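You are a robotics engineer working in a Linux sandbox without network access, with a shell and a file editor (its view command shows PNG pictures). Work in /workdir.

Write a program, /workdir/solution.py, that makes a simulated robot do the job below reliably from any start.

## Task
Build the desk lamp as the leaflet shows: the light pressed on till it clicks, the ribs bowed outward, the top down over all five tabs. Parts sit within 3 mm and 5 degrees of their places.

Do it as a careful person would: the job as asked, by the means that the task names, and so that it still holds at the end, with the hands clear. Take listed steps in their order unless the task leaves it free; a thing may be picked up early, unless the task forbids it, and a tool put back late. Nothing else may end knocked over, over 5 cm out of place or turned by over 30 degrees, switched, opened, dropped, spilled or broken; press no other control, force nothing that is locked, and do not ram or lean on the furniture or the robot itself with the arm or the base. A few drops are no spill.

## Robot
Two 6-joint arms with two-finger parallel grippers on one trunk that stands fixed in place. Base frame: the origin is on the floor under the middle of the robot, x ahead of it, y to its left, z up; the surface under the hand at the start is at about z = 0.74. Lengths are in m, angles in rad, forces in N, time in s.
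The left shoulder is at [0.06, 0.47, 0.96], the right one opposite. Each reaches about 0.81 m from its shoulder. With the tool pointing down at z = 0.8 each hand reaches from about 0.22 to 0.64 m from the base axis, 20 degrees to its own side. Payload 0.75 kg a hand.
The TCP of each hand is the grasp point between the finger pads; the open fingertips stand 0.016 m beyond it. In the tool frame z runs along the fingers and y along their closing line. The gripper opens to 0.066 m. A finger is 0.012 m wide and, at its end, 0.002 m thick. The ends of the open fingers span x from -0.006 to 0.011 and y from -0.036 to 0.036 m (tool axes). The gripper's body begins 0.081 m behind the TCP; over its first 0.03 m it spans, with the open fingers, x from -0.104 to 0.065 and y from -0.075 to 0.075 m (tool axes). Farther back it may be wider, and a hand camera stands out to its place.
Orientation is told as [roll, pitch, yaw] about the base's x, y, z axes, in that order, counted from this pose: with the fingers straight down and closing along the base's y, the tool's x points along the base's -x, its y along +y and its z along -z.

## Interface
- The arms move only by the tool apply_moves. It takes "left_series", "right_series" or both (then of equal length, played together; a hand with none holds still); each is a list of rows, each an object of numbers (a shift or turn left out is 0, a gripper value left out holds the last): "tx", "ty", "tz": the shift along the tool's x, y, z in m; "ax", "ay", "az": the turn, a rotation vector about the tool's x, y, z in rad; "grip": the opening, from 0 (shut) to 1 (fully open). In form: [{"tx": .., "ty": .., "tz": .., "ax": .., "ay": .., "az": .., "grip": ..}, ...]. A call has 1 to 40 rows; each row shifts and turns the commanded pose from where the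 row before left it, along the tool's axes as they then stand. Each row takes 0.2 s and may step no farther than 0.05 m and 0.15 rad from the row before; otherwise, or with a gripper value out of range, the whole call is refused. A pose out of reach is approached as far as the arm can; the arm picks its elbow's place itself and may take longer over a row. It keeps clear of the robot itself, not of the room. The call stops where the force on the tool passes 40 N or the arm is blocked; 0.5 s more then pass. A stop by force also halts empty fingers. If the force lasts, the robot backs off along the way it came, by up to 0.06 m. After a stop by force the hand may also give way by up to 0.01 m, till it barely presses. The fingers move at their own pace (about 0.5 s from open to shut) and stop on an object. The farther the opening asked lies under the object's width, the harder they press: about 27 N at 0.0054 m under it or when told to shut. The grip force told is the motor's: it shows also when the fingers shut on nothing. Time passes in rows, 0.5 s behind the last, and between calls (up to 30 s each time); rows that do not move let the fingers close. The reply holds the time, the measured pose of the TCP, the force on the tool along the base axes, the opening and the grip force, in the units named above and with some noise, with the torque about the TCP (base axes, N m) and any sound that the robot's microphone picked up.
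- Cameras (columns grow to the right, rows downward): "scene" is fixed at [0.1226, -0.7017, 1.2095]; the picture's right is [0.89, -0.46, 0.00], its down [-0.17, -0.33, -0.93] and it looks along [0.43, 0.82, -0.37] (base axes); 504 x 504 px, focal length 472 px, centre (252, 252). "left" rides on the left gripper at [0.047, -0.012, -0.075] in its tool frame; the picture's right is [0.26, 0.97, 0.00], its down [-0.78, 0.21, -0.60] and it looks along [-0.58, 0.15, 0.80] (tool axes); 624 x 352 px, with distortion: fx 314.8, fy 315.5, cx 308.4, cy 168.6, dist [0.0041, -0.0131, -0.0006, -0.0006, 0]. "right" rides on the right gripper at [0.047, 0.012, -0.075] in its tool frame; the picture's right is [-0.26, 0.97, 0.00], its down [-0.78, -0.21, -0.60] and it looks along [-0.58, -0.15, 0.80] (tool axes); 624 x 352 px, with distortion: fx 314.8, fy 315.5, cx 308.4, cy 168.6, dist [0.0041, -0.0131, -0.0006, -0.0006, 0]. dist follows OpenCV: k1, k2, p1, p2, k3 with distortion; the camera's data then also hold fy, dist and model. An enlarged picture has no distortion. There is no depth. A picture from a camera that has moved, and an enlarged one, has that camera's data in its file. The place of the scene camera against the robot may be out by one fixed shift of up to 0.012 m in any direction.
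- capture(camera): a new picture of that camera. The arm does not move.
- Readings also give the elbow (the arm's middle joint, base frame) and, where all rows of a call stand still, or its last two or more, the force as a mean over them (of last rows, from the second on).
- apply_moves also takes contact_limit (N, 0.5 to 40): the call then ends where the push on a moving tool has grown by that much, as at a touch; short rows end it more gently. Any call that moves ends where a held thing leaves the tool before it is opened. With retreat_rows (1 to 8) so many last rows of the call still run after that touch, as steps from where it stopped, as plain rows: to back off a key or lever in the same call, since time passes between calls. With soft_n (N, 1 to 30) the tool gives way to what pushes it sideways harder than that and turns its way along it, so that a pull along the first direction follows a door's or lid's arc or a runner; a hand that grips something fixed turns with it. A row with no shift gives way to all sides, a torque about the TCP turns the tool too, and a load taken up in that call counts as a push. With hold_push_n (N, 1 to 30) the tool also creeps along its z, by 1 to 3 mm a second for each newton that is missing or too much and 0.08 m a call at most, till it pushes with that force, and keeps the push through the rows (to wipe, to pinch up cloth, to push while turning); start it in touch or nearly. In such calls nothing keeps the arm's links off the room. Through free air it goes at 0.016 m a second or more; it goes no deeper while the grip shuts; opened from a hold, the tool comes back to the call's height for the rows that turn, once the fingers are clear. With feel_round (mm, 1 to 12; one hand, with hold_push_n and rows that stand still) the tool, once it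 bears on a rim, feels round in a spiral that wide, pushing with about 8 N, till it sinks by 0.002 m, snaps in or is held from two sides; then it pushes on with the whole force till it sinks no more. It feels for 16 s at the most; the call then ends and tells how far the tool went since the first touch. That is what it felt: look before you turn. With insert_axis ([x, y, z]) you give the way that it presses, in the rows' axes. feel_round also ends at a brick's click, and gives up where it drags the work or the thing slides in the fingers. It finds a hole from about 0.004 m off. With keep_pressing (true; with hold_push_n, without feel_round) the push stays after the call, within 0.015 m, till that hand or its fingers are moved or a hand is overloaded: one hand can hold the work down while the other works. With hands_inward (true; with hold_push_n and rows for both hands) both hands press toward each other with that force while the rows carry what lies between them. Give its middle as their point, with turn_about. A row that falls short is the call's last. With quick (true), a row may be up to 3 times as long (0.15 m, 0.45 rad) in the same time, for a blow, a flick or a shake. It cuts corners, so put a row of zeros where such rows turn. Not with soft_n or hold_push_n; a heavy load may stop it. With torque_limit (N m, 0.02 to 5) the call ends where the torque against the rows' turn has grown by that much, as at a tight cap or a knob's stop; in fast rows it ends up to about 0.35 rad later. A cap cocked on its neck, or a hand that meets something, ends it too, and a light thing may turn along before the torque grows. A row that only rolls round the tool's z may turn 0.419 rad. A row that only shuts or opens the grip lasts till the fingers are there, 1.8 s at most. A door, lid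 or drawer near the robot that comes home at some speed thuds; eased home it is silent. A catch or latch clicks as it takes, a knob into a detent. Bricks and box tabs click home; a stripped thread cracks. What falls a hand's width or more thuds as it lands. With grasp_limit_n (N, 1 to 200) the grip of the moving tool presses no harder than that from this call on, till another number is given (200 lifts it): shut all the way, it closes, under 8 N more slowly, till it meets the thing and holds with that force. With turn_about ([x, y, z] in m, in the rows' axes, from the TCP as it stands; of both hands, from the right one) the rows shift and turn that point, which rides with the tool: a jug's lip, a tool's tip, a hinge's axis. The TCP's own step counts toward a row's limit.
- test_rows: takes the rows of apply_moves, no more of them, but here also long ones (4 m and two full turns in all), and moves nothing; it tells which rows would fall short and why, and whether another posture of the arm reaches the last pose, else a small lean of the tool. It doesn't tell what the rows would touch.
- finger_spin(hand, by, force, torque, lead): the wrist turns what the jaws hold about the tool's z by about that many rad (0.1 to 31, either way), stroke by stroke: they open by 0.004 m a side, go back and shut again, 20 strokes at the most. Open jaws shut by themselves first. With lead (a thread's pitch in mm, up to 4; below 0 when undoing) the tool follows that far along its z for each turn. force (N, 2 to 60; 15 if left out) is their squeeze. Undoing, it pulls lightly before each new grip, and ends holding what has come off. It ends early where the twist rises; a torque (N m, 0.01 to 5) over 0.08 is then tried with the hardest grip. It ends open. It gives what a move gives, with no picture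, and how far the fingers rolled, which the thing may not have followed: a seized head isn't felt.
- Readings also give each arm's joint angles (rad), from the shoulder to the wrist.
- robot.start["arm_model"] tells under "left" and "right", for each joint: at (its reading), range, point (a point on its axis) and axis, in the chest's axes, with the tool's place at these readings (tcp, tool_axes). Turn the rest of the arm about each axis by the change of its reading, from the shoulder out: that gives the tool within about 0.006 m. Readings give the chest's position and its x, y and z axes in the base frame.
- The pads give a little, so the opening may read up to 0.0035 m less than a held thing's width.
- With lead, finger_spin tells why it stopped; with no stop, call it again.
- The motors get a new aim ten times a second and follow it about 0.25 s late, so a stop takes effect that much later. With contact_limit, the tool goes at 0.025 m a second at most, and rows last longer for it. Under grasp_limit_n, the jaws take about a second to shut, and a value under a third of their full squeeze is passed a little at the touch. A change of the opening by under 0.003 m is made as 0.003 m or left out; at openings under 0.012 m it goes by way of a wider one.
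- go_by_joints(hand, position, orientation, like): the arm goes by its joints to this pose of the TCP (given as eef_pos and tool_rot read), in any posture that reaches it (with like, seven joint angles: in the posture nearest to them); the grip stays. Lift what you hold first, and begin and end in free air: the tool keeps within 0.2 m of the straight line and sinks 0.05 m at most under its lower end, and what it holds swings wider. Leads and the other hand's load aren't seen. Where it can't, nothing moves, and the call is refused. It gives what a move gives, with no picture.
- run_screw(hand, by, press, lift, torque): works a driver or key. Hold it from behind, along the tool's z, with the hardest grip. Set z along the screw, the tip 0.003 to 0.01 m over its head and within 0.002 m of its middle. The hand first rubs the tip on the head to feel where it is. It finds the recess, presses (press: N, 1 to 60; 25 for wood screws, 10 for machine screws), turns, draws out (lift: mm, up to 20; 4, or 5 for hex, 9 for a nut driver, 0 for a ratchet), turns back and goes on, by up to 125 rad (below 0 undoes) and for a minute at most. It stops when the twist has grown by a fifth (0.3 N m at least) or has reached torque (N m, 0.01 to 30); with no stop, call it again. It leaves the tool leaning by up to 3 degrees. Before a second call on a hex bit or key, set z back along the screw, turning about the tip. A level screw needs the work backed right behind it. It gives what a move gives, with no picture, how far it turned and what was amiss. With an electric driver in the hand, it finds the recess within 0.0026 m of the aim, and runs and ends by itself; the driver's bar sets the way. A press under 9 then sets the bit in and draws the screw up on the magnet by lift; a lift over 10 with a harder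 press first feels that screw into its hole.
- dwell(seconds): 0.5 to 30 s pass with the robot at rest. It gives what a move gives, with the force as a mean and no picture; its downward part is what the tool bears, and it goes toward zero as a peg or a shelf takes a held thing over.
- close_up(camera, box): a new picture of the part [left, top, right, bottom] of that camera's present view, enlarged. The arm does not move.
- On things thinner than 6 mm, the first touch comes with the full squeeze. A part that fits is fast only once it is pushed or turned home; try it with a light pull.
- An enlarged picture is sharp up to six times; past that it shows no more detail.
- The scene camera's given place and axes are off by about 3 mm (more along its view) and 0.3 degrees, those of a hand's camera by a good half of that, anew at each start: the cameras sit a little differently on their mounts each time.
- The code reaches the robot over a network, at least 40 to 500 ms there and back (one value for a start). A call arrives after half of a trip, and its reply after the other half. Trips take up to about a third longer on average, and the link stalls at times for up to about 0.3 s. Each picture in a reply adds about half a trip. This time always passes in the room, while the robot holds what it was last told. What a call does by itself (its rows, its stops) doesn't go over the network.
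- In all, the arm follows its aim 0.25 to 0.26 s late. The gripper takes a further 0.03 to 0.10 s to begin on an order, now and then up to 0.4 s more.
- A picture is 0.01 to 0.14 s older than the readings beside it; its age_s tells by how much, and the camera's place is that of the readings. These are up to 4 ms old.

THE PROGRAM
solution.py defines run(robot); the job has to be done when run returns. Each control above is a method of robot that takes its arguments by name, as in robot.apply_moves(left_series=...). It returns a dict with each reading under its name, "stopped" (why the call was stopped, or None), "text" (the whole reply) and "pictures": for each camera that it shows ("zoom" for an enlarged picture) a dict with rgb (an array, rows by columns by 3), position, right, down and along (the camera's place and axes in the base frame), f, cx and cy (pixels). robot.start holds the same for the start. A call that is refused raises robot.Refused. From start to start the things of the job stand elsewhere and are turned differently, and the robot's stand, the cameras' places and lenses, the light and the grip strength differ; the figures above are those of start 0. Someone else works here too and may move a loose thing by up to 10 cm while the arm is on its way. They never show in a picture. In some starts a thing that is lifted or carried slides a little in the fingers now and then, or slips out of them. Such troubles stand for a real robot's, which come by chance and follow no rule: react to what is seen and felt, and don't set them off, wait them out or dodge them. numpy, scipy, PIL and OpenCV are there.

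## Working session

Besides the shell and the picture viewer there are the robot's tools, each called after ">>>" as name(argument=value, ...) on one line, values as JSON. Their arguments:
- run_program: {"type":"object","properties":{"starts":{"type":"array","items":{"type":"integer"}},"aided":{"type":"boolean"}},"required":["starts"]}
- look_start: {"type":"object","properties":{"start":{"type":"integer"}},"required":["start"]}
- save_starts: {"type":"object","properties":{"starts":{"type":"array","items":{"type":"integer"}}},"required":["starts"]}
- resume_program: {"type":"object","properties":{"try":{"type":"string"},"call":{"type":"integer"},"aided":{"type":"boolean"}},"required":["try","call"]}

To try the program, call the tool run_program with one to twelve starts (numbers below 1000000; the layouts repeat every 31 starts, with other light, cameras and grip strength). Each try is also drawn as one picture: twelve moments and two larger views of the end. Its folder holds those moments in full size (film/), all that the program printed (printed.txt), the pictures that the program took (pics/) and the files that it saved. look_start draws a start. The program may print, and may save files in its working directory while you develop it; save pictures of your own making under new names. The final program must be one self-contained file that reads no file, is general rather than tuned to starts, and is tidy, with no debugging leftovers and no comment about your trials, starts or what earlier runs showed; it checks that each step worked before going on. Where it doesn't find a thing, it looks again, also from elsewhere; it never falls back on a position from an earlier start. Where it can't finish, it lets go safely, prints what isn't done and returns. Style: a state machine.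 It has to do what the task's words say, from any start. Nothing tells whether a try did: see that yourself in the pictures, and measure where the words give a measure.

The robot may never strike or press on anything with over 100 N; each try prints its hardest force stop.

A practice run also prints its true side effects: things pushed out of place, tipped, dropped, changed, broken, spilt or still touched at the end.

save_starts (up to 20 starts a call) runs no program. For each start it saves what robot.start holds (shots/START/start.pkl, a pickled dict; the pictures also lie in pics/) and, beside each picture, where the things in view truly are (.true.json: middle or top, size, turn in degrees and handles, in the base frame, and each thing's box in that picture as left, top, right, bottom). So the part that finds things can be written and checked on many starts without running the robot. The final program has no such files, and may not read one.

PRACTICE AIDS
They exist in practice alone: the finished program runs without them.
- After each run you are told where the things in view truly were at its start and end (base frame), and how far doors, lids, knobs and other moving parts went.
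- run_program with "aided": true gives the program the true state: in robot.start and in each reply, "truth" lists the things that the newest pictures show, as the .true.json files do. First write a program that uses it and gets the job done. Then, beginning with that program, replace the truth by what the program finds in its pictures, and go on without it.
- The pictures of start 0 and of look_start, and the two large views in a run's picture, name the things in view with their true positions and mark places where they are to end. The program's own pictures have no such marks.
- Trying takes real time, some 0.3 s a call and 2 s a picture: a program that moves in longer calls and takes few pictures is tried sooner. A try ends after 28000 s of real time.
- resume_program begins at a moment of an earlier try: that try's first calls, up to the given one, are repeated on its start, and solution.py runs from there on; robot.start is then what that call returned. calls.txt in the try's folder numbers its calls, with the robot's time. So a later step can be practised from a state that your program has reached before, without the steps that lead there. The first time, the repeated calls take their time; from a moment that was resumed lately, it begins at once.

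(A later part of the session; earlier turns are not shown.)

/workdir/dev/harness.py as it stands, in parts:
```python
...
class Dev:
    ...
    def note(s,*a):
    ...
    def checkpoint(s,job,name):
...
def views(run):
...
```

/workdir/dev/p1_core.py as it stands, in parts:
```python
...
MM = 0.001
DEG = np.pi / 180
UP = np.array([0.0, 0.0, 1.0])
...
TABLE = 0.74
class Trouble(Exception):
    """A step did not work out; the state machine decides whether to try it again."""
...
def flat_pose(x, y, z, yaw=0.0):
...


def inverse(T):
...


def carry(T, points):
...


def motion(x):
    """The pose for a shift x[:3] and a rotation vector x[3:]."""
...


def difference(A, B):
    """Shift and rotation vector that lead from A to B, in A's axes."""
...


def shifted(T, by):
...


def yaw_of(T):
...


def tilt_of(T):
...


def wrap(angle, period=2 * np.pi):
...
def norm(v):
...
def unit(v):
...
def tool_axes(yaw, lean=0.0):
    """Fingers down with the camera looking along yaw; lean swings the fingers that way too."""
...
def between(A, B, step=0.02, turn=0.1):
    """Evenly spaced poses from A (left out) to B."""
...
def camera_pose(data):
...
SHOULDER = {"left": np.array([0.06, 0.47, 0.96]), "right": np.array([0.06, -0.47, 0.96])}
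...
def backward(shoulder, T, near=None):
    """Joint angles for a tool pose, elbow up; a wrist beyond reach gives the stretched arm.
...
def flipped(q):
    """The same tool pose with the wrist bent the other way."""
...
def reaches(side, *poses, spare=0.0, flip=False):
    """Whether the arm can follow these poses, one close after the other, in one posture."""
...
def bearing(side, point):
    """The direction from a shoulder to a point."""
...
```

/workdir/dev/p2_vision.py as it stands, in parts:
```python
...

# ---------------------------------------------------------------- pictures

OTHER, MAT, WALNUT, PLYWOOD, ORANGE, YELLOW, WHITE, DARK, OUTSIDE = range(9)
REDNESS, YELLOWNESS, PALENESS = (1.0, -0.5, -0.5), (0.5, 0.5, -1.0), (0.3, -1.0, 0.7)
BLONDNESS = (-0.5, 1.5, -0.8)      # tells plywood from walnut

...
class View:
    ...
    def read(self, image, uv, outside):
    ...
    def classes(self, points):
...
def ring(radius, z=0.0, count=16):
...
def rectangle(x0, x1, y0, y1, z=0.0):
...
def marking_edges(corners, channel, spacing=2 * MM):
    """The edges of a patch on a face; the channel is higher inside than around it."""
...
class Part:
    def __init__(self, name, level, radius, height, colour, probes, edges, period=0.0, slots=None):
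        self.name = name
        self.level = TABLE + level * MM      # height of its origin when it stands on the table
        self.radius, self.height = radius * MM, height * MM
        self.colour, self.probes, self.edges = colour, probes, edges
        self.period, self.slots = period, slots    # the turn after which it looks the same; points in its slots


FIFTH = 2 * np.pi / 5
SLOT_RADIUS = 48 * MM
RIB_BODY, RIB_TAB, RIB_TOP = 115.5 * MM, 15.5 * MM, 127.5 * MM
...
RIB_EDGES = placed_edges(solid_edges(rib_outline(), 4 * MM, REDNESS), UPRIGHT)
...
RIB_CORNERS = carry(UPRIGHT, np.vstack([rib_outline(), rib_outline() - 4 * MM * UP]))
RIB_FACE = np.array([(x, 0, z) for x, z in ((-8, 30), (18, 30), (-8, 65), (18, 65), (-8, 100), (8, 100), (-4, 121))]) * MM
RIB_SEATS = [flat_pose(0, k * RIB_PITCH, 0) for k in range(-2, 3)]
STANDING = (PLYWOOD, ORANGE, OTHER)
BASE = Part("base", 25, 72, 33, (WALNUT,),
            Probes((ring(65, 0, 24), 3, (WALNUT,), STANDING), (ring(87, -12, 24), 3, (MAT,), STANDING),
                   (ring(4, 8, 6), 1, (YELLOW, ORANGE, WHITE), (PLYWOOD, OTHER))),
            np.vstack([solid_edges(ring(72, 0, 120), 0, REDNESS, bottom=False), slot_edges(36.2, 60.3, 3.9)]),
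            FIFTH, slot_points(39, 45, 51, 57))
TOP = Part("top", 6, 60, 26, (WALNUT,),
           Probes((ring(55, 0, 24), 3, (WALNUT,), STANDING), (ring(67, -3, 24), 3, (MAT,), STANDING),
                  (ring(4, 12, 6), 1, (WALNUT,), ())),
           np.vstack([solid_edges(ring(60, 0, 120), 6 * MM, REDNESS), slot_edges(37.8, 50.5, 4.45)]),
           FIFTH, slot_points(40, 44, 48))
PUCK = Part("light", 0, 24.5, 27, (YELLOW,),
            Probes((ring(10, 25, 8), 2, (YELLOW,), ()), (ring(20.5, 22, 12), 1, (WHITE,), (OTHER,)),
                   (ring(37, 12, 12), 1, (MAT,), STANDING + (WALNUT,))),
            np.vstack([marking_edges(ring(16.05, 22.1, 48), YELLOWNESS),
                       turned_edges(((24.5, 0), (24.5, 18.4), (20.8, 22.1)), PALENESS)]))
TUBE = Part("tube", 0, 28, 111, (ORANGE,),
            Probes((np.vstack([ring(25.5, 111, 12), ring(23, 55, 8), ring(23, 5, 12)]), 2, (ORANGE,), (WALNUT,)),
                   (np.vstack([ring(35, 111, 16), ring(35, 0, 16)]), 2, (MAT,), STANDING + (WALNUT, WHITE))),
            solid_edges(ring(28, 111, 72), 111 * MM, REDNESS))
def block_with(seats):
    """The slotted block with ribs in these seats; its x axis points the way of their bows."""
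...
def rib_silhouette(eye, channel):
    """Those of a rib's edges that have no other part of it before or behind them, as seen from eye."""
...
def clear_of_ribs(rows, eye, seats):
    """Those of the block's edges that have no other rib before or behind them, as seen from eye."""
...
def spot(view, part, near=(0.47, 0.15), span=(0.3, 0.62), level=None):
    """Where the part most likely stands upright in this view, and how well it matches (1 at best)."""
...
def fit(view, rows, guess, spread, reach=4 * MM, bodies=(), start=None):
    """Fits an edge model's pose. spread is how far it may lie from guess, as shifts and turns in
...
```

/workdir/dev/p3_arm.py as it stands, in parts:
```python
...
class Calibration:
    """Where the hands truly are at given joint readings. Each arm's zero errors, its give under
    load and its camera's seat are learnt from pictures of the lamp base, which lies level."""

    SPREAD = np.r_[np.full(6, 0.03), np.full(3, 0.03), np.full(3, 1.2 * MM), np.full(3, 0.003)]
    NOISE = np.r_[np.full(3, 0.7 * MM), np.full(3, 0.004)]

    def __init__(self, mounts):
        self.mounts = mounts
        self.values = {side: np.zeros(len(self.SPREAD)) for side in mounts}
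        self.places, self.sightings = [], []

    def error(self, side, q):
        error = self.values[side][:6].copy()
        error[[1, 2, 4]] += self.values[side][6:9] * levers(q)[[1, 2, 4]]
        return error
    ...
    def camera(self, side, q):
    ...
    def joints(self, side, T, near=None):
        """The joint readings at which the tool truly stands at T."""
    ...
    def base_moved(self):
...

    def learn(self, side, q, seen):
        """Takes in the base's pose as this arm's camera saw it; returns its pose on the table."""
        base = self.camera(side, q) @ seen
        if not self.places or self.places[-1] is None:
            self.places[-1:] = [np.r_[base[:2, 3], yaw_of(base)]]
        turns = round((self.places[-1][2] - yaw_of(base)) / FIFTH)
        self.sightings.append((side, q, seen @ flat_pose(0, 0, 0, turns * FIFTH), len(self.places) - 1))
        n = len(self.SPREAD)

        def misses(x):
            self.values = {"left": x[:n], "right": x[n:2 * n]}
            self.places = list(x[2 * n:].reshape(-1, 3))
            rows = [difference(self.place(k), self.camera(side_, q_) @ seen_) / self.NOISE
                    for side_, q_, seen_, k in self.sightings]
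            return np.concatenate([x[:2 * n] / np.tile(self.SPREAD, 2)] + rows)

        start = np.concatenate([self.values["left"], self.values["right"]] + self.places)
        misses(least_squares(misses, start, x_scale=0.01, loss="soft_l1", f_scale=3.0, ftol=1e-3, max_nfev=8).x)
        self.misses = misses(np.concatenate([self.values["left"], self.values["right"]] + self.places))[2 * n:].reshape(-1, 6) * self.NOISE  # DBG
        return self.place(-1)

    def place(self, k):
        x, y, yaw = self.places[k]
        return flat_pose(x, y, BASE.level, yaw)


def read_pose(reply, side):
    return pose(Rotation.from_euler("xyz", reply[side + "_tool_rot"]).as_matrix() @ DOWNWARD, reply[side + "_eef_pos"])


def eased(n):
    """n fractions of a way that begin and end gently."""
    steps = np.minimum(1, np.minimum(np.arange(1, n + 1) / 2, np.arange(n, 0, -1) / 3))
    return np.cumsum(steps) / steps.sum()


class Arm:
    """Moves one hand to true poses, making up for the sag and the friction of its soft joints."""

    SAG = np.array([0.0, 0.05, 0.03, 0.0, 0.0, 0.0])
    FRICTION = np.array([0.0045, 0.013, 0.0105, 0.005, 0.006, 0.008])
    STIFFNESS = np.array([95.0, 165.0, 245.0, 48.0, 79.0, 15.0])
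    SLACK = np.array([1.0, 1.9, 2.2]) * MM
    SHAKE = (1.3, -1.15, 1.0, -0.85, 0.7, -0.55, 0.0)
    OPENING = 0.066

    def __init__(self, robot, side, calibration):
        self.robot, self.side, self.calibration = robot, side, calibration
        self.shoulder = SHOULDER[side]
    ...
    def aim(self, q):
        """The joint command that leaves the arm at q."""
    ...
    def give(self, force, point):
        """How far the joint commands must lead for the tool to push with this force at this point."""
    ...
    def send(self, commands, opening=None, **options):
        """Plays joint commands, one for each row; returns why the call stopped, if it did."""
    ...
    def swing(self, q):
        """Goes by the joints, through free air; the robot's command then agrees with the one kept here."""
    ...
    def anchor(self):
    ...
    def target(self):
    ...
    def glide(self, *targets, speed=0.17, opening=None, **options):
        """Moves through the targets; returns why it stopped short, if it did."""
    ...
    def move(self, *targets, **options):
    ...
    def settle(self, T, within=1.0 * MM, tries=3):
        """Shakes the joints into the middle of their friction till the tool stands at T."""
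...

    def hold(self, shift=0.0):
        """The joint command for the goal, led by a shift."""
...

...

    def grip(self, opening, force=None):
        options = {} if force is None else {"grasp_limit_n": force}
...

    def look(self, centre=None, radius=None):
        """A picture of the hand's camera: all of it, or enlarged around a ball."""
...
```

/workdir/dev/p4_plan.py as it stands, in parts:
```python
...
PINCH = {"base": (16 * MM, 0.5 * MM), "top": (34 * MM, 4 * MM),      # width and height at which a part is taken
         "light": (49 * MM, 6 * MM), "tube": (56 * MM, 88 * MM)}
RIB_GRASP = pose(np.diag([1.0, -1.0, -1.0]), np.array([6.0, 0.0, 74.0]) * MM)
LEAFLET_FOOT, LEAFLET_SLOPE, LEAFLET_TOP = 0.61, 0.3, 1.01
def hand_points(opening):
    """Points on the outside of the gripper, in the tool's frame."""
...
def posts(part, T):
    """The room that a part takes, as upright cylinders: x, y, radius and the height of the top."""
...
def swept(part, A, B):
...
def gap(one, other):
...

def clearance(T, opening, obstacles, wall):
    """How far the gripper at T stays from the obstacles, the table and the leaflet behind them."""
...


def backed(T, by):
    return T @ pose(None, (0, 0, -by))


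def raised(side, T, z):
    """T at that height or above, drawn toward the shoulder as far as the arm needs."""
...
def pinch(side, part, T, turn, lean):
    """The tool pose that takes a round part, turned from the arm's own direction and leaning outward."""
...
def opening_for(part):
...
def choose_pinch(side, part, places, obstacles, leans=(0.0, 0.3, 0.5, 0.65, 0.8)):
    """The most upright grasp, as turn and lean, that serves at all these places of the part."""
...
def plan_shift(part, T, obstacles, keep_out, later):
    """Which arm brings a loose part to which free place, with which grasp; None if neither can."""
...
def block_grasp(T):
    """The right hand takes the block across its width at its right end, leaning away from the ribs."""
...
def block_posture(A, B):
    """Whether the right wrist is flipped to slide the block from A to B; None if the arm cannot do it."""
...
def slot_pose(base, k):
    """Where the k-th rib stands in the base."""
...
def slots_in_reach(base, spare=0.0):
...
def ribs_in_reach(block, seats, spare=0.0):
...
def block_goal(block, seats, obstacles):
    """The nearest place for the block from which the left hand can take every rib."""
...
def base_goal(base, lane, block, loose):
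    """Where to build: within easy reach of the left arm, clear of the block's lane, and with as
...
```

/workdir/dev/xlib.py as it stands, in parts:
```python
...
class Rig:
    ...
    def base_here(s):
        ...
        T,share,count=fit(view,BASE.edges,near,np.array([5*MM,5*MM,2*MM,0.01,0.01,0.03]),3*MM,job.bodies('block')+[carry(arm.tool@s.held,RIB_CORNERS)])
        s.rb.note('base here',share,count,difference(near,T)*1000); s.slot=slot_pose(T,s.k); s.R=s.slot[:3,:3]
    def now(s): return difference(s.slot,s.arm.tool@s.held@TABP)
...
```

View /workdir/my/m1.png

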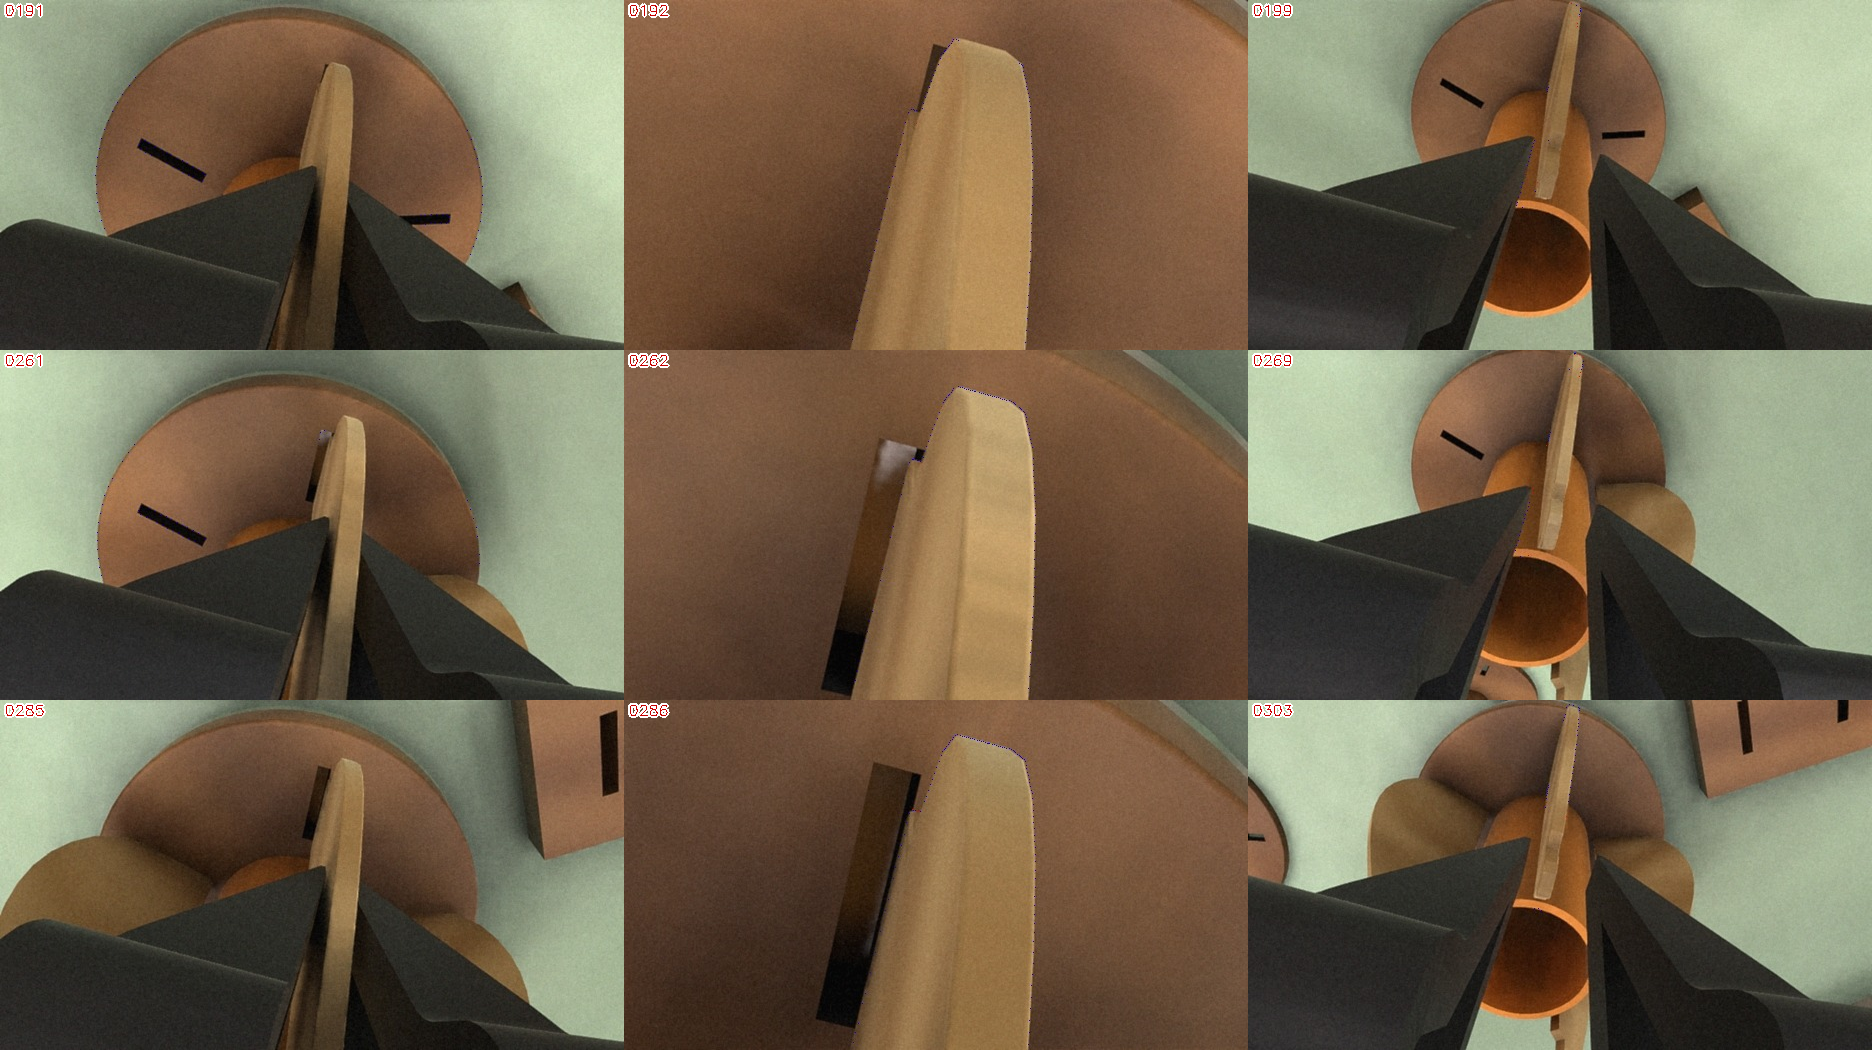

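```bash
cd /workdir/dev; cp p5_job.py old_p5_v1.py; python3 - <<'E'
import re
s=open('p2_vision.py').read()
s=s.replace("BLONDNESS = (-0.5, 1.5, -0.8)      # tells plywood from walnut","BLONDNESS = (-0.7, 1.5, -0.5)      # tells plywood from walnut and from the tube\nDARKNESS = (-0.3, -0.3, -0.4)")
s=s.replace('''        self.period, self.slots = period, slots    # the turn after which it looks the same; points in its slots
''','''        self.period, self.slots = period, slots    # the turn after which it looks the same; points in its slots
        self.middle = UP * (height / 2 - level) * MM
        self.hull = np.vstack([ring(radius, z - level, 24) for z in (0, height)])
''')
s=s.replace('''RIB_SEATS = [''','''SLOT_EDGES = marking_edges(rectangle(-12.2, 12.2, -2.15, 2.15), DARKNESS, 0.4 * MM)
RIB_SEATS = [''')
open('p2_vision.py','w').write(s)

s=open('p3_arm.py').read()
a=s.index("    def learn(self"); b=s.index("    def place(self")
s=s[:a]+'''    def learn(self, side, q, seen):
        """Takes in the base's pose as this arm's camera saw it; returns its pose on the table.
        A sighting that is at odds with those before it means that the base has been moved."""
        base = self.camera(side, q) @ seen
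        fresh = not self.places or self.places[-1] is None
        if fresh:
            self.places[-1:] = [np.r_[base[:2, 3], yaw_of(base)]]
        turns = round((self.places[-1][2] - yaw_of(base)) / FIFTH)
        self.sightings.append((side, q, seen @ flat_pose(0, 0, 0, turns * FIFTH), len(self.places) - 1))
        n = len(self.SPREAD)

        def misses(x):
            self.values = {"left": x[:n], "right": x[n:2 * n]}
            self.places = list(x[2 * n:].reshape(-1, 3))
            rows = [difference(self.place(k), self.camera(side_, q_) @ seen_) / self.NOISE
                    for side_, q_, seen_, k in self.sightings]
            return np.concatenate([x[:2 * n] / np.tile(self.SPREAD, 2)] + rows)

        start = np.concatenate([self.values["left"], self.values["right"]] + self.places)
        solved = least_squares(misses, start, x_scale=0.01, loss="soft_l1", f_scale=3.0, ftol=1e-3, max_nfev=8)
        self.rise = solved.cost - self.cost  # DBG
        if solved.cost > self.cost + self.AT_ODDS and not fresh:
            misses(start)
            self.sightings.pop()
            self.base_moved()
            return self.learn(side, q, seen)
        misses(solved.x)
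        self.cost = solved.cost
        return self.place(-1)

    def looks(self, side, here=False):
        """How often this arm has seen the base: in all, or where it stands now."""
        return sum(seer == side and (not here or k == len(self.places) - 1) for seer, _, _, k in self.sightings)

'''+s[b:]
s=s.replace("        self.places, self.sightings = [], []\n","        self.places, self.sightings, self.cost = [], [], 0.0\n")
s=s.replace("    NOISE = np.r_[np.full(3, 0.7 * MM), np.full(3, 0.004)]\n","    NOISE = np.r_[np.full(3, 0.7 * MM), np.full(3, 0.004)]\n    AT_ODDS = 25.0\n")
a=s.index("    def hold(self"); b=s.index("    def grip(self")
s=s[:a]+'''    def relax(self):
        """Stops pressing: the command goes to where the arm stands."""
        self.goal = self.q
        self.send([self.aim(self.q)] * 2)

'''+s[b:]
s=s.replace("    SLACK = np.array([1.0, 1.9, 2.2]) * MM\n","")
open('p3_arm.py','w').write(s)
E
cat > p5_job.py <<'E'
from p4_plan import *  # DBG


# ---------------------------------------------------------------- the job

ON_TABLE = np.array([10 * MM, 10 * MM, 1.5 * MM, 0.005, 0.005, 0.1])     # how far a fit may stray from its guess
IN_HAND = np.array([3 * MM, 3 * MM, 2 * MM, 0.03, 0.03, 0.03])
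ANYHOW = np.array([0.03, 0.03, 0.03, 0.1, 0.1, 0.1])
NOTHING = np.zeros((0, 4))
CRUISE = 0.985
PARK = {"left": pose(tool_axes(0.0), (0.33, 0.52, 1.03)), "right": pose(tool_axes(0.0), (0.31, -0.45, 1.03))}
SURVEY = (("right", 0.29, -0.33, 0.0), ("right", 0.28, -0.18, 0.0), ("left", 0.28, 0.12, -0.35),
          ("left", 0.26, 0.15, 0.05), ("left", 0.27, 0.35, 0.0), ("left", 0.30, 0.55, 0.0))
SURVEY_SHIFTS = ((0.0, 0.0, 0.0), (0.04, 0.04, 0.25), (-0.03, 0.02, -0.25))
STATIONS = {"left": ((0, -0.3, 0.3), (0.8, -0.1, 0.3), (-0.8, -0.1, 0.3), (0, 0.3, 0.38)),      # turn, lean, distance
            "right": ((0, -0.1, 0.33), (0.6, 0.3, 0.36), (-0.6, 0.2, 0.33), (0, 0.5, 0.5))}
ALL_ROUND = ((0, -0.3, 0.28), (1.3, -0.2, 0.28), (2.5, -0.2, 0.28), (-1.3, -0.2, 0.28), (-2.5, -0.2, 0.28))
LEAST_MATCH = {"base": 0.5, "top": 0.62, "light": 0.6, "tube": 0.3, "block": 0.42}
RIM = {"light": 9 * MM, "tube": 20 * MM, "rib": RIB_TAB, "top": 12 * MM}      # how far over its seat a part bears if it misses
TAPS = [(0, 0)] + [(r * np.sin(a), r * np.cos(a)) for r, turn in ((1.0, 0), (1.8, 0.8), (2.4, 0))
                   for a in turn + np.array([0, 2, 1, 3]) * np.pi / 2]
MOST_TROUBLES = 12


class Job:
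    """The state machine. Each state does one step, checks it and names the next; a step that does
    not work out leads to recover, after which decide goes on from how things then stand."""

    def __init__(self, robot):
        self.robot = robot
        self.calibration = Calibration({side: inverse(read_pose(robot.start, side))
                                        @ camera_pose(robot.start["pictures"][side]) for side in SHOULDER})
        self.arms = {side: Arm(robot, side, self.calibration) for side in SHOULDER}
        self.left, self.right = self.arms["left"], self.arms["right"]
        self.seats = list(range(5))       # the block's seats that still hold a rib
        self.ribs = []                    # the ribs in the base, as their directions from its middle
        self.parts = {"base": BASE, "light": PUCK, "tube": TUBE, "top": TOP, "block": block_with(self.seats)}
        self.at = {}                      # where the parts are that stand on the table by themselves
        self.fitted = []                  # the round parts that are on the lamp
        self.load = None                  # what a hand carries
        self.block_home, self.lane = None, NOTHING
        self.troubles = 0

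    def run(self, state):
        while state is not None:
            self.robot.checkpoint(self, state.__name__)  # DBG
            if state.__name__ == self.robot.cfg.get("stop"): return  # DBG
            try:
                state = state()
            except (Trouble, self.robot.Refused) as trouble:
                print(f"{state.__name__}: {trouble}")
                self.robot.note("!! TROUBLE", state.__name__, trouble)  # DBG
                self.troubles += 1
                state = None if state == self.give_up else self.recover if self.troubles < MOST_TROUBLES else self.give_up
        print("Not done: " + ", ".join(self.undone()) if self.undone() else "The lamp is built.")

    def undone(self):
        steps = [f"the {name} is not on the lamp" for name in ("light", "tube", "top") if name not in self.fitted]
        steps += [f"{5 - len(self.ribs)} of the ribs are not in the base"] * (len(self.ribs) < 5)
        return steps + ["the block is not back in its place"] * self.block_away()

    # ------------------------------------------------------------ what stands where

    def slot(self, direction):
        """The base's slot that lies nearest to this direction from its middle."""
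        return slot_pose(self.at["base"], round((direction - yaw_of(self.at["base"])) / FIFTH))

    def free_slot(self):
        return self.slot(self.ribs[-1] + FIFTH if self.ribs else 0.0)

    def block_away(self):
        if self.block_home is None or "block" not in self.at:
            return False
        return norm(self.at["block"][:2, 3] - self.block_home[:2, 3]) > 0.02 or \
            abs(wrap(yaw_of(self.at["block"]) - yaw_of(self.block_home), np.pi)) > 0.2

    def obstacles(self, *but):
        rows = [posts(self.parts[name], T) for name, T in self.at.items() if name not in but]
        if self.fitted and "base" in self.at and "base" not in but:
            height = RIB_TOP + 0.01 if self.ribs else self.parts[self.fitted[-1]].height
            rows.append([(*self.at["base"][:2, 3], 0.078 if self.ribs else 0.03, BASE.level + height)])
        return np.vstack(rows + [NOTHING])

    def bodies(self, *but):
        """Convex bodies of the things that may hide an edge."""
        bodies = [carry(T, self.parts[name].hull) for name, T in self.at.items() if name in ("light", "tube") and name not in but]
        bodies += [carry(self.seat_of(name), self.parts[name].hull) for name in self.fitted if name not in but]
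        ribs = [self.slot(direction) for direction in self.ribs if "ribs" not in but]
        if "block" in self.at and "block" not in but:
            ribs += [self.at["block"] @ RIB_SEATS[k] for k in self.seats]
        return bodies + [carry(T, RIB_CORNERS) for T in ribs]

    def seat_of(self, name):
        return shifted(self.at["base"], UP * (RIB_BODY + 6 * MM if name == "top" else 0.0))

    def set_seats(self, seats):
        self.seats, self.parts["block"] = seats, block_with(seats)

    # ------------------------------------------------------------ getting about

    def travel(self, arm, T, flip=False):
        """Brings the empty hand to T, over everything on the table."""
        if arm.target[2, 3] < CRUISE - 0.02:
            arm.move(raised(arm.side, arm.target, CRUISE))
        over = raised(arm.side, T, CRUISE)
        q = backward(arm.shoulder, over)
        arm.swing(self.calibration.joints(arm.side, over, flipped(q) if flip else q))
        if T[2, 3] < CRUISE:
            arm.move(T)

    def park(self, arm):
        if norm(arm.target[:3, 3] - PARK[arm.side][:3, 3]) > 0.03:
            self.travel(arm, PARK[arm.side])

    def bring(self, place):
        """Carries the load to a pose, just over what stands on the way."""
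        load, obstacles = self.load, self.obstacles()
        arm, first, last = load.arm, load.arm.target, place @ inverse(load.held)
        for level in np.arange(min(first[2, 3], last[2, 3]), 1.05, 0.01):
            stops = [raised(arm.side, first, level), raised(arm.side, last, level), last]
            if all(clearance(T, arm.width, obstacles, 1.0) > 0.012 and apart(carry(T @ load.held, load.hull), obstacles) > 0.012
                   for T in [stops[0]] + between(*stops[:2], 0.015, 0.2)):
                break
        self.robot.note("  bring at", level)  # DBG
        arm.anchor()
        arm.move(*(B for A, B in zip([first] + stops, stops) if norm(difference(A, B)) > 1e-4))
        load.check()

    def view_from_above(self, arm, point, turn, lean, distance):
        """Goes to where the camera sees the point between the fingers; False if the arm cannot."""
        self.park(self.right if arm is self.left else self.left)
        mount = self.calibration.mounts[arm.side]
        for more in np.arange(0, 1.1, 0.1):
            R = tool_axes(bearing(arm.side, point) + turn, lean + more)
            for farther in (0.0, 0.03, 0.06, 0.1):
                sight = (distance + farther) * mount[:3, :3] @ unit(np.array([0, -0.15, 1]))
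                T = pose(R, point - R @ (sight + mount[:3, 3]))
                if reaches(arm.side, T) and T[2, 3] > 0.935 and 0.2 < T[0, 3] < 0.6:
                    self.travel(arm, T)
                    return True
        return False

    # ------------------------------------------------------------ looking

    def sight_base(self, arm, stations, least):
        """Looks at the base from these stations and lets the calibration learn from it."""
        for station in stations:
            near = self.at["base"]
            if not self.view_from_above(arm, near[:3, 3], *station):
                continue
            slack = 0.03 if self.calibration.looks(arm.side) > 1 else 0.07
            view = arm.look(near[:3, 3], BASE.radius + slack)
            T, match = spot(view, BASE, near[:2, 3], (slack, slack))
            if match < 0.35:
                raise Trouble("the base is not where it was")
            T, share, count = fit(view, BASE.edges, T, ANYHOW, 6 * MM, self.bodies())
            if share > 0.6 and count > 100:
                self.at["base"] = self.calibration.learn(arm.side, view.q, inverse(view.pose) @ T)
            self.robot.note("  sight", arm.side, match, share, count, "d", (T[:3, 3] - near[:3, 3]) / MM, "tilt", tilt_of(T) / DEG, "rise", self.calibration.rise)  # DBG
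        if self.calibration.looks(arm.side, here=True) < least:
            raise Trouble(f"the {arm.side} camera did not see the base well enough")

    def find(self, name, views):
        """Takes the best match for a part in these views, apart from where other parts stand."""
        part, least = self.parts[name], LEAST_MATCH[name]
        for view in views:
            view.pose = self.calibration.camera(view.side, view.q)
            T, match = spot(view, part)
            if match > least and gap(posts(part, T), self.obstacles(name)) > -0.02:
                least, self.at[name] = match, T
        if name not in self.at:
            raise Trouble(f"the {name} is not to be seen")
        self.robot.note("  spotted", name, least, self.at[name][:3, 3] / MM)  # DBG

    def check_table(self, arm):
        """Makes sure that no part in view has left its place."""
        view = arm.look()
        for name, T in self.at.items():
            if (view.classes(carry(T, ring(14) + self.parts[name].middle * (name != "block"))) == MAT).mean() > 0.7:
                raise Trouble(f"the {name} is not where it was")

    def measure(self, arm, name, slack=0.0):
        """Measures a part on the table from where the arm is; slack is how far off it may be."""
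        part, T = self.parts[name], self.at[name]
        view = arm.look(carry(T, part.middle), np.hypot(part.radius, part.height / 3) + 0.006 + slack)
        match = 1.0  # DBG
        if slack:
            T, match = spot(view, part, T[:2, 3], (slack, slack))
            if match < LEAST_MATCH[name] - 0.1:
                self.robot.note("  match", match)  # DBG
                raise Trouble(f"the {name} is not where it was")
        edges = clear_of_ribs(part.edges, carry(inverse(T), view.pose[:3, 3]), self.seats if name == "block" else ())
        T, share, count = fit(view, edges, T, ON_TABLE, 5 * MM, self.bodies(name))
        self.robot.note("  measure", name, match, share, count, "d", (T[:3, 3] - self.at[name][:3, 3]) / MM, "tilt", tilt_of(T) / DEG)  # DBG
        if share < 0.33 or count < 30:
            raise Trouble(f"the {name} is not where it was")
        yaw = yaw_of(self.at[name])
        self.at[name] = flat_pose(*T[:3, 3], yaw + (wrap(yaw_of(T) - yaw, part.period) if part.period else 0))
        return self.at[name]

    def measure_rib(self, guess, spread, reach):
        """Measures a rib that stands in the block, from close above it."""
        view = self.left.look(carry(guess, (0.006, 0, 0.06)), 0.065)
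        T, share, count = fit(view, RIB_EDGES[RIB_EDGES[:, 2] > MM], guess, spread, reach)
        self.robot.note("  rib", share, count, difference(guess, T)[:3] / MM, difference(guess, T)[3:] / DEG)  # DBG
        if share < 0.35:
            raise Trouble("the rib is not where it was")
        return T

    def sight_seat(self):
        """Measures the load, which may have slid in the fingers, and its seat, which it hangs just over."""
        load, arm, base = self.load, self.left, self.at["base"]
        T = load.pose
        if load.name == "rib":
            slot = self.free_slot()
            view = arm.look(carry(slot, (-0.018, 0, 0)), 0.06)
        else:
            view = arm.look(carry(T, self.parts[load.name].middle), 0.08)
        spread = np.array([5 * MM, 5 * MM, 2 * MM, 0.01, 0.01, 0.03])
        seen, share, count = fit(view, BASE.edges, base, spread, 3 * MM, self.bodies() + [carry(T, load.hull)])
        self.robot.note("  base here", share, count, difference(base, seen) * 1000)  # DBG
        if load.name in ("light", "tube") and share < 0.5:
            raise Trouble("the base is not where it was")
        error = seen @ inverse(base) if share > 0.6 and count > 30 else np.eye(4)
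        if load.name != "rib":
            T, share, count = fit(view, self.parts[load.name].edges, T, IN_HAND, 5 * MM)
            self.robot.note("  held", share, count, difference(load.pose, T) * 1000)  # DBG
            if share > 0.4:
                load.held = inverse(arm.tool) @ T
            return error @ self.seat_for_load()
        for view, reach in ((view, 3 * MM), (arm.look(carry(T, (0.008, 0.002, -0.004)), 0.0), 1.2 * MM)):
            rows = rib_silhouette(carry(inverse(T), view.pose[:3, 3]), BLONDNESS)
            spread = np.array([3 * MM, 3 * MM, 1.0 * MM, 0.01, 0.02, 0.01])
            T, share, count = fit(view, rows[rows[:, 2] < 0.1], load.pose, spread, reach, start=T)
            self.robot.note("  held", share, count, difference(load.pose @ pose(None, -RIB_TAB * UP), T @ pose(None, -RIB_TAB * UP)) * 1000)  # DBG
        load.held = inverse(arm.tool) @ T
        spread = np.array([2 * MM, 2 * MM, 0.1 * MM, 0.001, 0.001, 0.01])
        seen, share, count = fit(view, SLOT_EDGES, error @ slot, spread, 2.5 * MM, [carry(T, part) for part in RIB_PIECES])
        self.robot.note("  slot", share, count, difference(error @ slot, seen) * 1000)  # DBG
        return seen if share > 0.5 else error @ slot

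    # ------------------------------------------------------------ taking and leaving

    def take(self, arm, name, turn, lean):
        """Grips a round part."""
        part = self.parts[name]
        self.view_from_above(arm, carry(self.at[name], part.middle), turn, max(lean - 0.3, -0.2), 0.27)
        self.check_table(arm)
        grasp = pinch(arm.side, part, self.measure(arm, name, 0.025), turn, lean)
        near = backed(grasp, TABLE + part.height - part.level - PINCH[name][1] + 0.012)
        arm.move(backed(near, 0.04), near, opening=opening_for(part))
        arm.settle(near, 1.5 * MM, 2)
        grasp = pinch(arm.side, part, self.measure(arm, name), turn, lean)
        arm.move(grasp, speed=0.06)
        self.robot.note("  at grasp", difference(grasp, arm.tool)[:3] / MM, difference(grasp, arm.tool)[3:] / DEG)  # DBG
        width = arm.grip(0.0, 12 if name == "tube" else 200)
        self.robot.note("  gripped", name, width / MM, arm.reply[arm.side + "_gripper_force"])  # DBG
        if abs(width + MM - PINCH[name][0]) > 4 * MM:
            raise Trouble(f"the fingers missed the {name}")
        T = self.measure(arm, name)
        self.robot.note("  in hand", name, (inverse(arm.tool) @ T)[:3, 3] / MM)  # DBG
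        return T

    def lift(self, arm, name, turn, lean):
        self.load = Load(arm, name, self.take(arm, name, turn, lean), self.parts[name].hull)
        del self.at[name]

    def leave(self, arm, wider=0.022):
        """Lets go and draws the hand back."""
        self.load = None
        arm.relax()
        arm.grip(arm.width + wider)
        arm.move(backed(arm.target, 0.09), speed=0.09)
        arm.anchor()

    def put_down(self, place):
        """Stands the carried round part on the table."""
        load = self.load
        self.bring(shifted(place, 0.008 * UP))
        load.arm.move(shifted(place, -0.003 * UP) @ inverse(load.held), speed=0.03)
        self.at[load.name] = place
        self.leave(load.arm)
        load.arm.grip(Arm.OPENING)

    def shift(self, name, keep_out, later):
        """Moves a loose part to a free place where the left hand can take it from above."""
        others = self.obstacles(name)
        plan = plan_shift(self.parts[name], self.at[name], others, np.vstack([others, keep_out]), later)
        if plan is None:
            raise Trouble(f"there is no way to move the {name}")
        side, place, grasp = plan
        self.robot.note("  shift", name, side, place[:3, 3] / MM, grasp)  # DBG
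        self.lift(self.arms[side], name, *grasp)
        self.put_down(place)
        return self.decide

    def slide_block(self, goal):
        arm, flip = self.right, block_posture(self.at["block"], goal)
        if flip is None:
            raise Trouble("the right arm cannot slide the block")
        self.travel(arm, backed(block_grasp(self.at["block"]), 0.09), flip)
        for back in (0.09, 0.035):
            near = backed(block_grasp(self.at["block"]), back)
            arm.move(near, speed=0.08)
            arm.settle(near, 1.0 * MM, 2)
            self.measure(arm, "block")
        arm.move(block_grasp(self.at["block"]), speed=0.05)
        if abs(arm.grip(0.0, 200) - 0.059) > 4 * MM:
            raise Trouble("the fingers missed the block")
        held = inverse(arm.tool) @ self.at["block"]
        arm.move(goal @ inverse(held), speed=0.07)
        T = arm.tool @ held
        self.robot.note("  slid block", difference(goal, T)[:3] / MM, difference(goal, T)[3:] / DEG, arm.width / MM)  # DBG
        self.at["block"] = flat_pose(*T[:2, 3], goal[2, 3], yaw_of(T))
        self.leave(arm)
        self.measure(arm, "block")
        return self.decide

    def look_at_block(self):
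        self.view_from_above(self.right, self.at["block"][:3, 3] + 0.03 * UP, 0, -0.2, 0.36)
        self.check_table(self.right)
        return self.measure(self.right, "block", 0.03)

    # ------------------------------------------------------------ putting a part on the lamp

    def seat_for_load(self):
        """The load's pose on the lamp; a round part is turned as suits the wrist."""
        if self.load.name == "rib":
            return self.free_slot()
        seat = self.seat_of(self.load.name)
        turn = yaw_of(pose(tool_axes(bearing("left", seat[:3, 3]))) @ self.load.held) - yaw_of(seat)
        return seat @ flat_pose(0, 0, 0, round(turn / FIFTH) * FIFTH if self.load.name == "top" else turn)

    def enter(self, aside=0.0):
        """Taps the load down, in widening rounds, till it sinks into its seat; returns the seat."""
        load, arm, rim = self.load, self.left, RIM[self.load.name]
        seat = self.seat_for_load()

        def over(x, y, z):
            return seat @ flat_pose(x, y, z) @ inverse(load.held)

        self.bring(seat @ flat_pose(0.008 * (load.name == "rib"), 0, rim + 0.02))
        for n, (x, y) in enumerate(np.array(TAPS) * MM):
            if n % 4 < 2:
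                arm.move(over(0, aside, rim + 7 * MM), speed=0.05)
                seat = self.sight_seat()
            arm.move(over(x, y, rim + 4 * MM), speed=0.05)
            arm.settle(over(x, y, rim + 4 * MM), 1.0 * MM, 2)
            arm.glide(over(x, y, rim - 6 * MM), speed=0.02)
            load.check()
            self.robot.note("  tap", n, difference(seat, load.pose)[:3] / MM - (0, 0, rim / MM), difference(seat, load.pose)[3:] / DEG, arm.force)  # DBG
            if difference(seat, load.pose)[2] < rim - 2.5 * MM:
                return seat
        raise Trouble(f"the {load.name} would not go into its place")

    def lower(self, seat):
        """Lowers the load, which has entered, to the end."""
        load = self.load
        for depth in (3.5 * MM, 7 * MM):
            x, y = difference(seat, load.pose)[:2]
            self.left.glide(seat @ flat_pose(x, y, -depth) @ inverse(load.held), speed=0.03)
            self.robot.note("  lowered", difference(seat, load.pose)[:3] / MM, difference(seat, load.pose)[3:] / DEG, self.left.force)  # DBG
            if difference(seat, load.pose)[2] < 1.5 * MM:
                return
        raise Trouble(f"the {load.name} sticks on its way down")

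    # ------------------------------------------------------------ states

    def survey(self):
        """Looks the table over, each time from other places, and finds the parts that are not on the lamp."""
        views, (dx, dy, turn) = [], SURVEY_SHIFTS[self.troubles % len(SURVEY_SHIFTS)]
        for side, x, y, yaw in SURVEY:
            self.park(self.right if side == "left" else self.left)
            self.travel(self.arms[side], pose(tool_axes(yaw + turn, -0.25), (x + dx, y + dy, 1.08)))
            views.append(self.arms[side].look())
        if "top" not in self.fitted:
            self.at = {}
            self.calibration.base_moved()
            self.find("base", views[2:])
        for arm, least in ((self.left, 2), (self.right, 1)):
            if self.calibration.looks(arm.side) < 3:
                self.sight_base(arm, STATIONS[arm.side], least)
        self.at.pop("block", None)
        for name in ("block", "light", "tube", "top"):
            if name not in self.fitted and not (self.load and self.load.name == name):
                self.find(name, views)
        goal = block_goal(self.at["block"], self.seats, NOTHING)
        if goal is None:
            raise Trouble("there is no place for the block")
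        self.lane = swept(self.parts["block"], self.at["block"], goal)
        return self.decide

    def decide(self):
        base = self.at["base"]
        if not self.fitted and not (slots_in_reach(base, 0.015) and gap(posts(BASE, base), self.lane) > 0.015):
            return self.place_base
        if self.calibration.looks("left", here=True) < 2 and "top" not in self.fitted:
            return self.study_base
        if "light" not in self.fitted or "tube" not in self.fitted:
            return self.take_part
        if self.seats:
            return self.take_rib if ribs_in_reach(self.at["block"], self.seats) else self.fetch_block
        if len(self.ribs) < 5:
            return self.give_up
        if "top" not in self.fitted:
            return self.take_part
        return self.return_block if self.block_away() else self.inspect

    def place_base(self):
        """Clears the way and slides the base by its stud to where the left hand reaches all its slots."""
        arm, start, loose = self.left, self.at["base"], ("tube", "light", "top")
        site = base_goal(start, self.lane, posts(self.parts["block"], self.at["block"]),
                         [posts(self.parts[name], self.at[name]) for name in loose])
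        if site is None:
            raise Trouble("there is no room for the base")
        way, lamp = swept(BASE, start, site), np.array([(*site[:2, 3], 0.078, BASE.level + RIB_TOP)])
        for name in loose:
            if gap(way, posts(self.parts[name], self.at[name])) < 0.015:
                return self.shift(name, np.vstack([way, self.lane]) if name == "top" else way,
                                  np.vstack([self.obstacles(name, "base"), lamp if name == "top" else posts(BASE, site)]))
        grasp = choose_pinch("left", BASE, [start] + between(start, site, 0.05), self.obstacles("base"))
        if grasp is None:
            raise Trouble("the left hand cannot get at the base")
        start = self.take(arm, "base", *grasp)
        held = inverse(arm.tool) @ start
        self.calibration.base_moved()
        arm.move(shifted(site, -0.003 * UP) @ inverse(held), speed=0.06)
        self.robot.note("  slid", difference(site, arm.tool @ held)[:3] / MM, arm.width / MM)  # DBG
        self.at["base"] = flat_pose(*(arm.tool @ held)[:2, 3], BASE.level, yaw_of(site))
        self.leave(arm)
        return self.study_base

    def study_base(self):
        self.left.grip(Arm.OPENING)
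        self.sight_base(self.left, ALL_ROUND, 2)
        return self.decide

    def take_part(self):
        """Takes the next round part from straight above, having first moved it if that cannot be done."""
        name = next(name for name in ("light", "tube", "top") if name not in self.fitted)
        grasp = choose_pinch("left", self.parts[name], [self.at[name]], self.obstacles(name), (0.0,))
        if grasp is None:
            return self.shift(name, NOTHING, self.obstacles(name))
        self.lift(self.left, name, *grasp)
        return {"light": self.press_light, "tube": self.set_tube, "top": self.set_top}[name]

    def press_light(self):
        arm, seat = self.left, self.enter()
        rest = arm.aim(arm.q)
        for force in (8, 12, 16, 20, 23):
            arm.send([rest + arm.give(-force * UP, seat[:3, 3])] * 3)
            self.robot.note("  push", force, difference(seat, self.load.pose)[:3] / MM, arm.force)  # DBG
            if "snap" in arm.reply["text"] or "click" in arm.reply["text"]:
                self.fitted.append("light")
                self.leave(arm)
                arm.grip(Arm.OPENING)
                return self.decide
        raise Trouble("the light did not click")

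    def set_tube(self):
        self.lower(self.enter())
        self.leave(self.left)
        self.check_seated("tube")
        return self.decide

    def set_top(self):
        self.lower(self.enter())
        self.leave(self.left)
        self.left.grip(Arm.OPENING)
        self.check_seated("top")
        return self.decide

    def check_seated(self, name):
        part, seat = self.parts[name], self.seat_of(name)
        self.view_from_above(self.left, carry(seat, part.middle), 0.0, -0.3, 0.22)
        view = self.left.look(carry(seat, part.middle), 0.08)
        T, share, count = fit(view, part.edges, seat, 0.5 * ANYHOW, 6 * MM)
        self.robot.note("  seated", name, share, count, difference(seat, T)[:3] / MM, tilt_of(T) / DEG)  # DBG
        self.fitted.append(name)

    def fetch_block(self):
        """Slides the block to where the left hand reaches its ribs."""
        lamp = self.obstacles("top", "block")
        if gap(self.lane, posts(TOP, self.at["top"])) < 0.015:
            return self.shift("top", self.lane, lamp)
        block = self.look_at_block()
        self.block_home = block if self.block_home is None else self.block_home
        goal = block_goal(block, self.seats, self.obstacles("block"))
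        if goal is None:
            raise Trouble("there is no place for the block")
        return self.slide_block(goal)

    def return_block(self):
        block = self.look_at_block()
        turns = round((yaw_of(block) - yaw_of(self.block_home)) / np.pi)
        return self.slide_block(self.block_home @ flat_pose(0, 0, 0, turns * np.pi))

    def take_rib(self):
        arm, seat = self.left, RIB_SEATS[self.seats[-1]]
        middle = carry(self.at["block"], (0, 0.6 * seat[1, 3], 0.04))
        self.view_from_above(arm, middle, wrap(yaw_of(self.at["block"]) + np.pi - bearing("left", middle)), -0.2, 0.3)
        rib = self.measure(arm, "block", 0.02) @ seat
        near = backed(rib @ RIB_GRASP, 0.082)
        arm.move(near, opening=0.022)
        arm.settle(near, 1.5 * MM, 2)
        rib = self.measure_rib(rib, np.array([4 * MM, 4 * MM, 1.5 * MM, 0.02, 0.01, 0.02]), 5 * MM)
        arm.move(rib @ RIB_GRASP, speed=0.06)
        arm.settle(rib @ RIB_GRASP, 1.0 * MM, 2)
        rib = self.measure_rib(rib, np.array([2 * MM, 2 * MM, 1.5 * MM, 0.02, 0.01, 0.02]), 3 * MM)
        x, _, z, _, pitch, _ = difference(RIB_GRASP, inverse(rib) @ arm.tool)
        self.robot.note("  before", difference(RIB_GRASP, inverse(rib) @ arm.tool) * 1000)  # DBG
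        if not 1.5 * MM < arm.grip(0.0, 200) < 6 * MM:
            raise Trouble("the fingers missed the rib")
        self.load = Load(arm, "rib", arm.tool @ inverse(RIB_GRASP @ motion([x, 0, z, 0, pitch, 0])), RIB_CORNERS)
        arm.move(shifted(arm.target, 0.03 * UP), speed=0.03)
        self.load.check()
        self.set_seats(self.seats[:-1])
        return self.set_rib

    def set_rib(self):
        arm, slot = self.left, self.enter(aside=-5 * MM)
        self.lower(slot)
        self.leave(arm, 0.013)
        self.ribs.append(yaw_of(slot))
        view = arm.look(carry(slot, (0.006, 0, 0.06)), 0.065)
        rows = rib_silhouette(carry(inverse(slot), view.pose[:3, 3]), BLONDNESS)
        T, share, count = fit(view, rows[rows[:, 2] > MM], slot, np.array([2 * MM, 2 * MM, 3 * MM, 0.04, 0.04, 0.02]), 4 * MM)
        self.robot.note("  stands", share, count, difference(slot, T)[:3] / MM, difference(slot, T)[3:] / DEG)  # DBG
        arm.grip(Arm.OPENING)
        return self.decide

    def inspect(self):
        for arm in self.arms.values():
            self.park(arm)
        return None

    def recover(self):
        """Frees the hands and lifts them clear."""
        load = self.load
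        if load and load.slipped():
            self.load = None
        elif load and load.name == "rib":
            load.arm.move(raised("left", load.arm.target, 1.03))
            return self.set_rib
        elif load:
            self.put_down(load.origin)
        for arm in self.arms.values():
            if arm.target[2, 3] < CRUISE - 0.02:
                arm.relax()
                arm.grip(arm.width + 0.018)
                arm.glide(raised(arm.side, arm.target, CRUISE), speed=0.1)
            arm.grip(Arm.OPENING)
        return self.survey

    def give_up(self):
        return None
E
python3 - <<'E'
s=open('/workdir/dev/p4_plan.py').read()
a=s.index("def clearance("); b=s.index("def backed(")
s=s[:a]+'''def apart(points, obstacles):
    """How far these points stay from the obstacles and above the table."""
    aside = norm(points[:, None, :2] - obstacles[None, :, :2]) - obstacles[:, 2]
    above = points[:, None, 2] - obstacles[:, 3]
    distances = np.hypot(np.maximum(aside, 0), np.maximum(above, 0)) + np.minimum(np.maximum(aside, above), 0)
    return min(distances.min(initial=1.0), points[:, 2].min() - TABLE)


def clearance(T, opening, obstacles, wall):
    """How far the gripper at T stays from the obstacles, the table and the leaflet behind them."""
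    points = carry(T, hand_points(opening))
    before = np.maximum(wall + LEAFLET_SLOPE * (points[:, 2] - TABLE) - points[:, 0], points[:, 2] - LEAFLET_TOP)
    points[:32, 2] = np.maximum(points[:32, 2], TABLE + 0.015)
    return min(apart(points, obstacles), before.min() + 0.01)


'''+s[b:]
open('/workdir/dev/p4_plan.py','w').write(s)
s=open('/workdir/dev/p3_arm.py').read()
s+='''

class Load:
    """A part that a hand has taken: where it stood, and how it sits in the fingers."""

    def __init__(self, arm, name, origin, hull):
        self.arm, self.name, self.origin, self.hull = arm, name, origin, hull
        self.held, self.width = inverse(arm.tool) @ origin, arm.width

    @property
    def pose(self):
        return self.arm.tool @ self.held

    def slipped(self):
        return self.arm.width < 0.5 * self.width or "left the tool" in (self.arm.reply["stopped"] or "")

    def check(self):
        if self.slipped():
            raise Trouble(f"the {self.name} slipped out of the fingers")
'''
open('/workdir/dev/p3_arm.py','w').write(s)
s=open('/workdir/dev/p2_vision.py').read()
s=s.replace('''RIB_FACE =''','''RIB_PIECES = [RIB_CORNERS[keep] for keep in (RIB_CORNERS[:, 2] > -MM, (RIB_CORNERS[:, 2] < MM) & (abs(RIB_CORNERS[:, 0]) < 13 * MM))]
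RIB_FACE =''')
open('/workdir/dev/p2_vision.py','w').write(s)
E
python3 -c "import p5_job"; grep -h ">>" ../runs/026*/notes.txt | cut -c1-250 | head -20
```

```text
54|86   >> stopped in row 10 (left hand): the held thing left the tool; the commanded pose is now the measured one | 
102|175   >> None | heard: snap
54|88   >> stopped in row 21 (left hand): the held thing left the tool; the commanded pose is now the measured one | 
```

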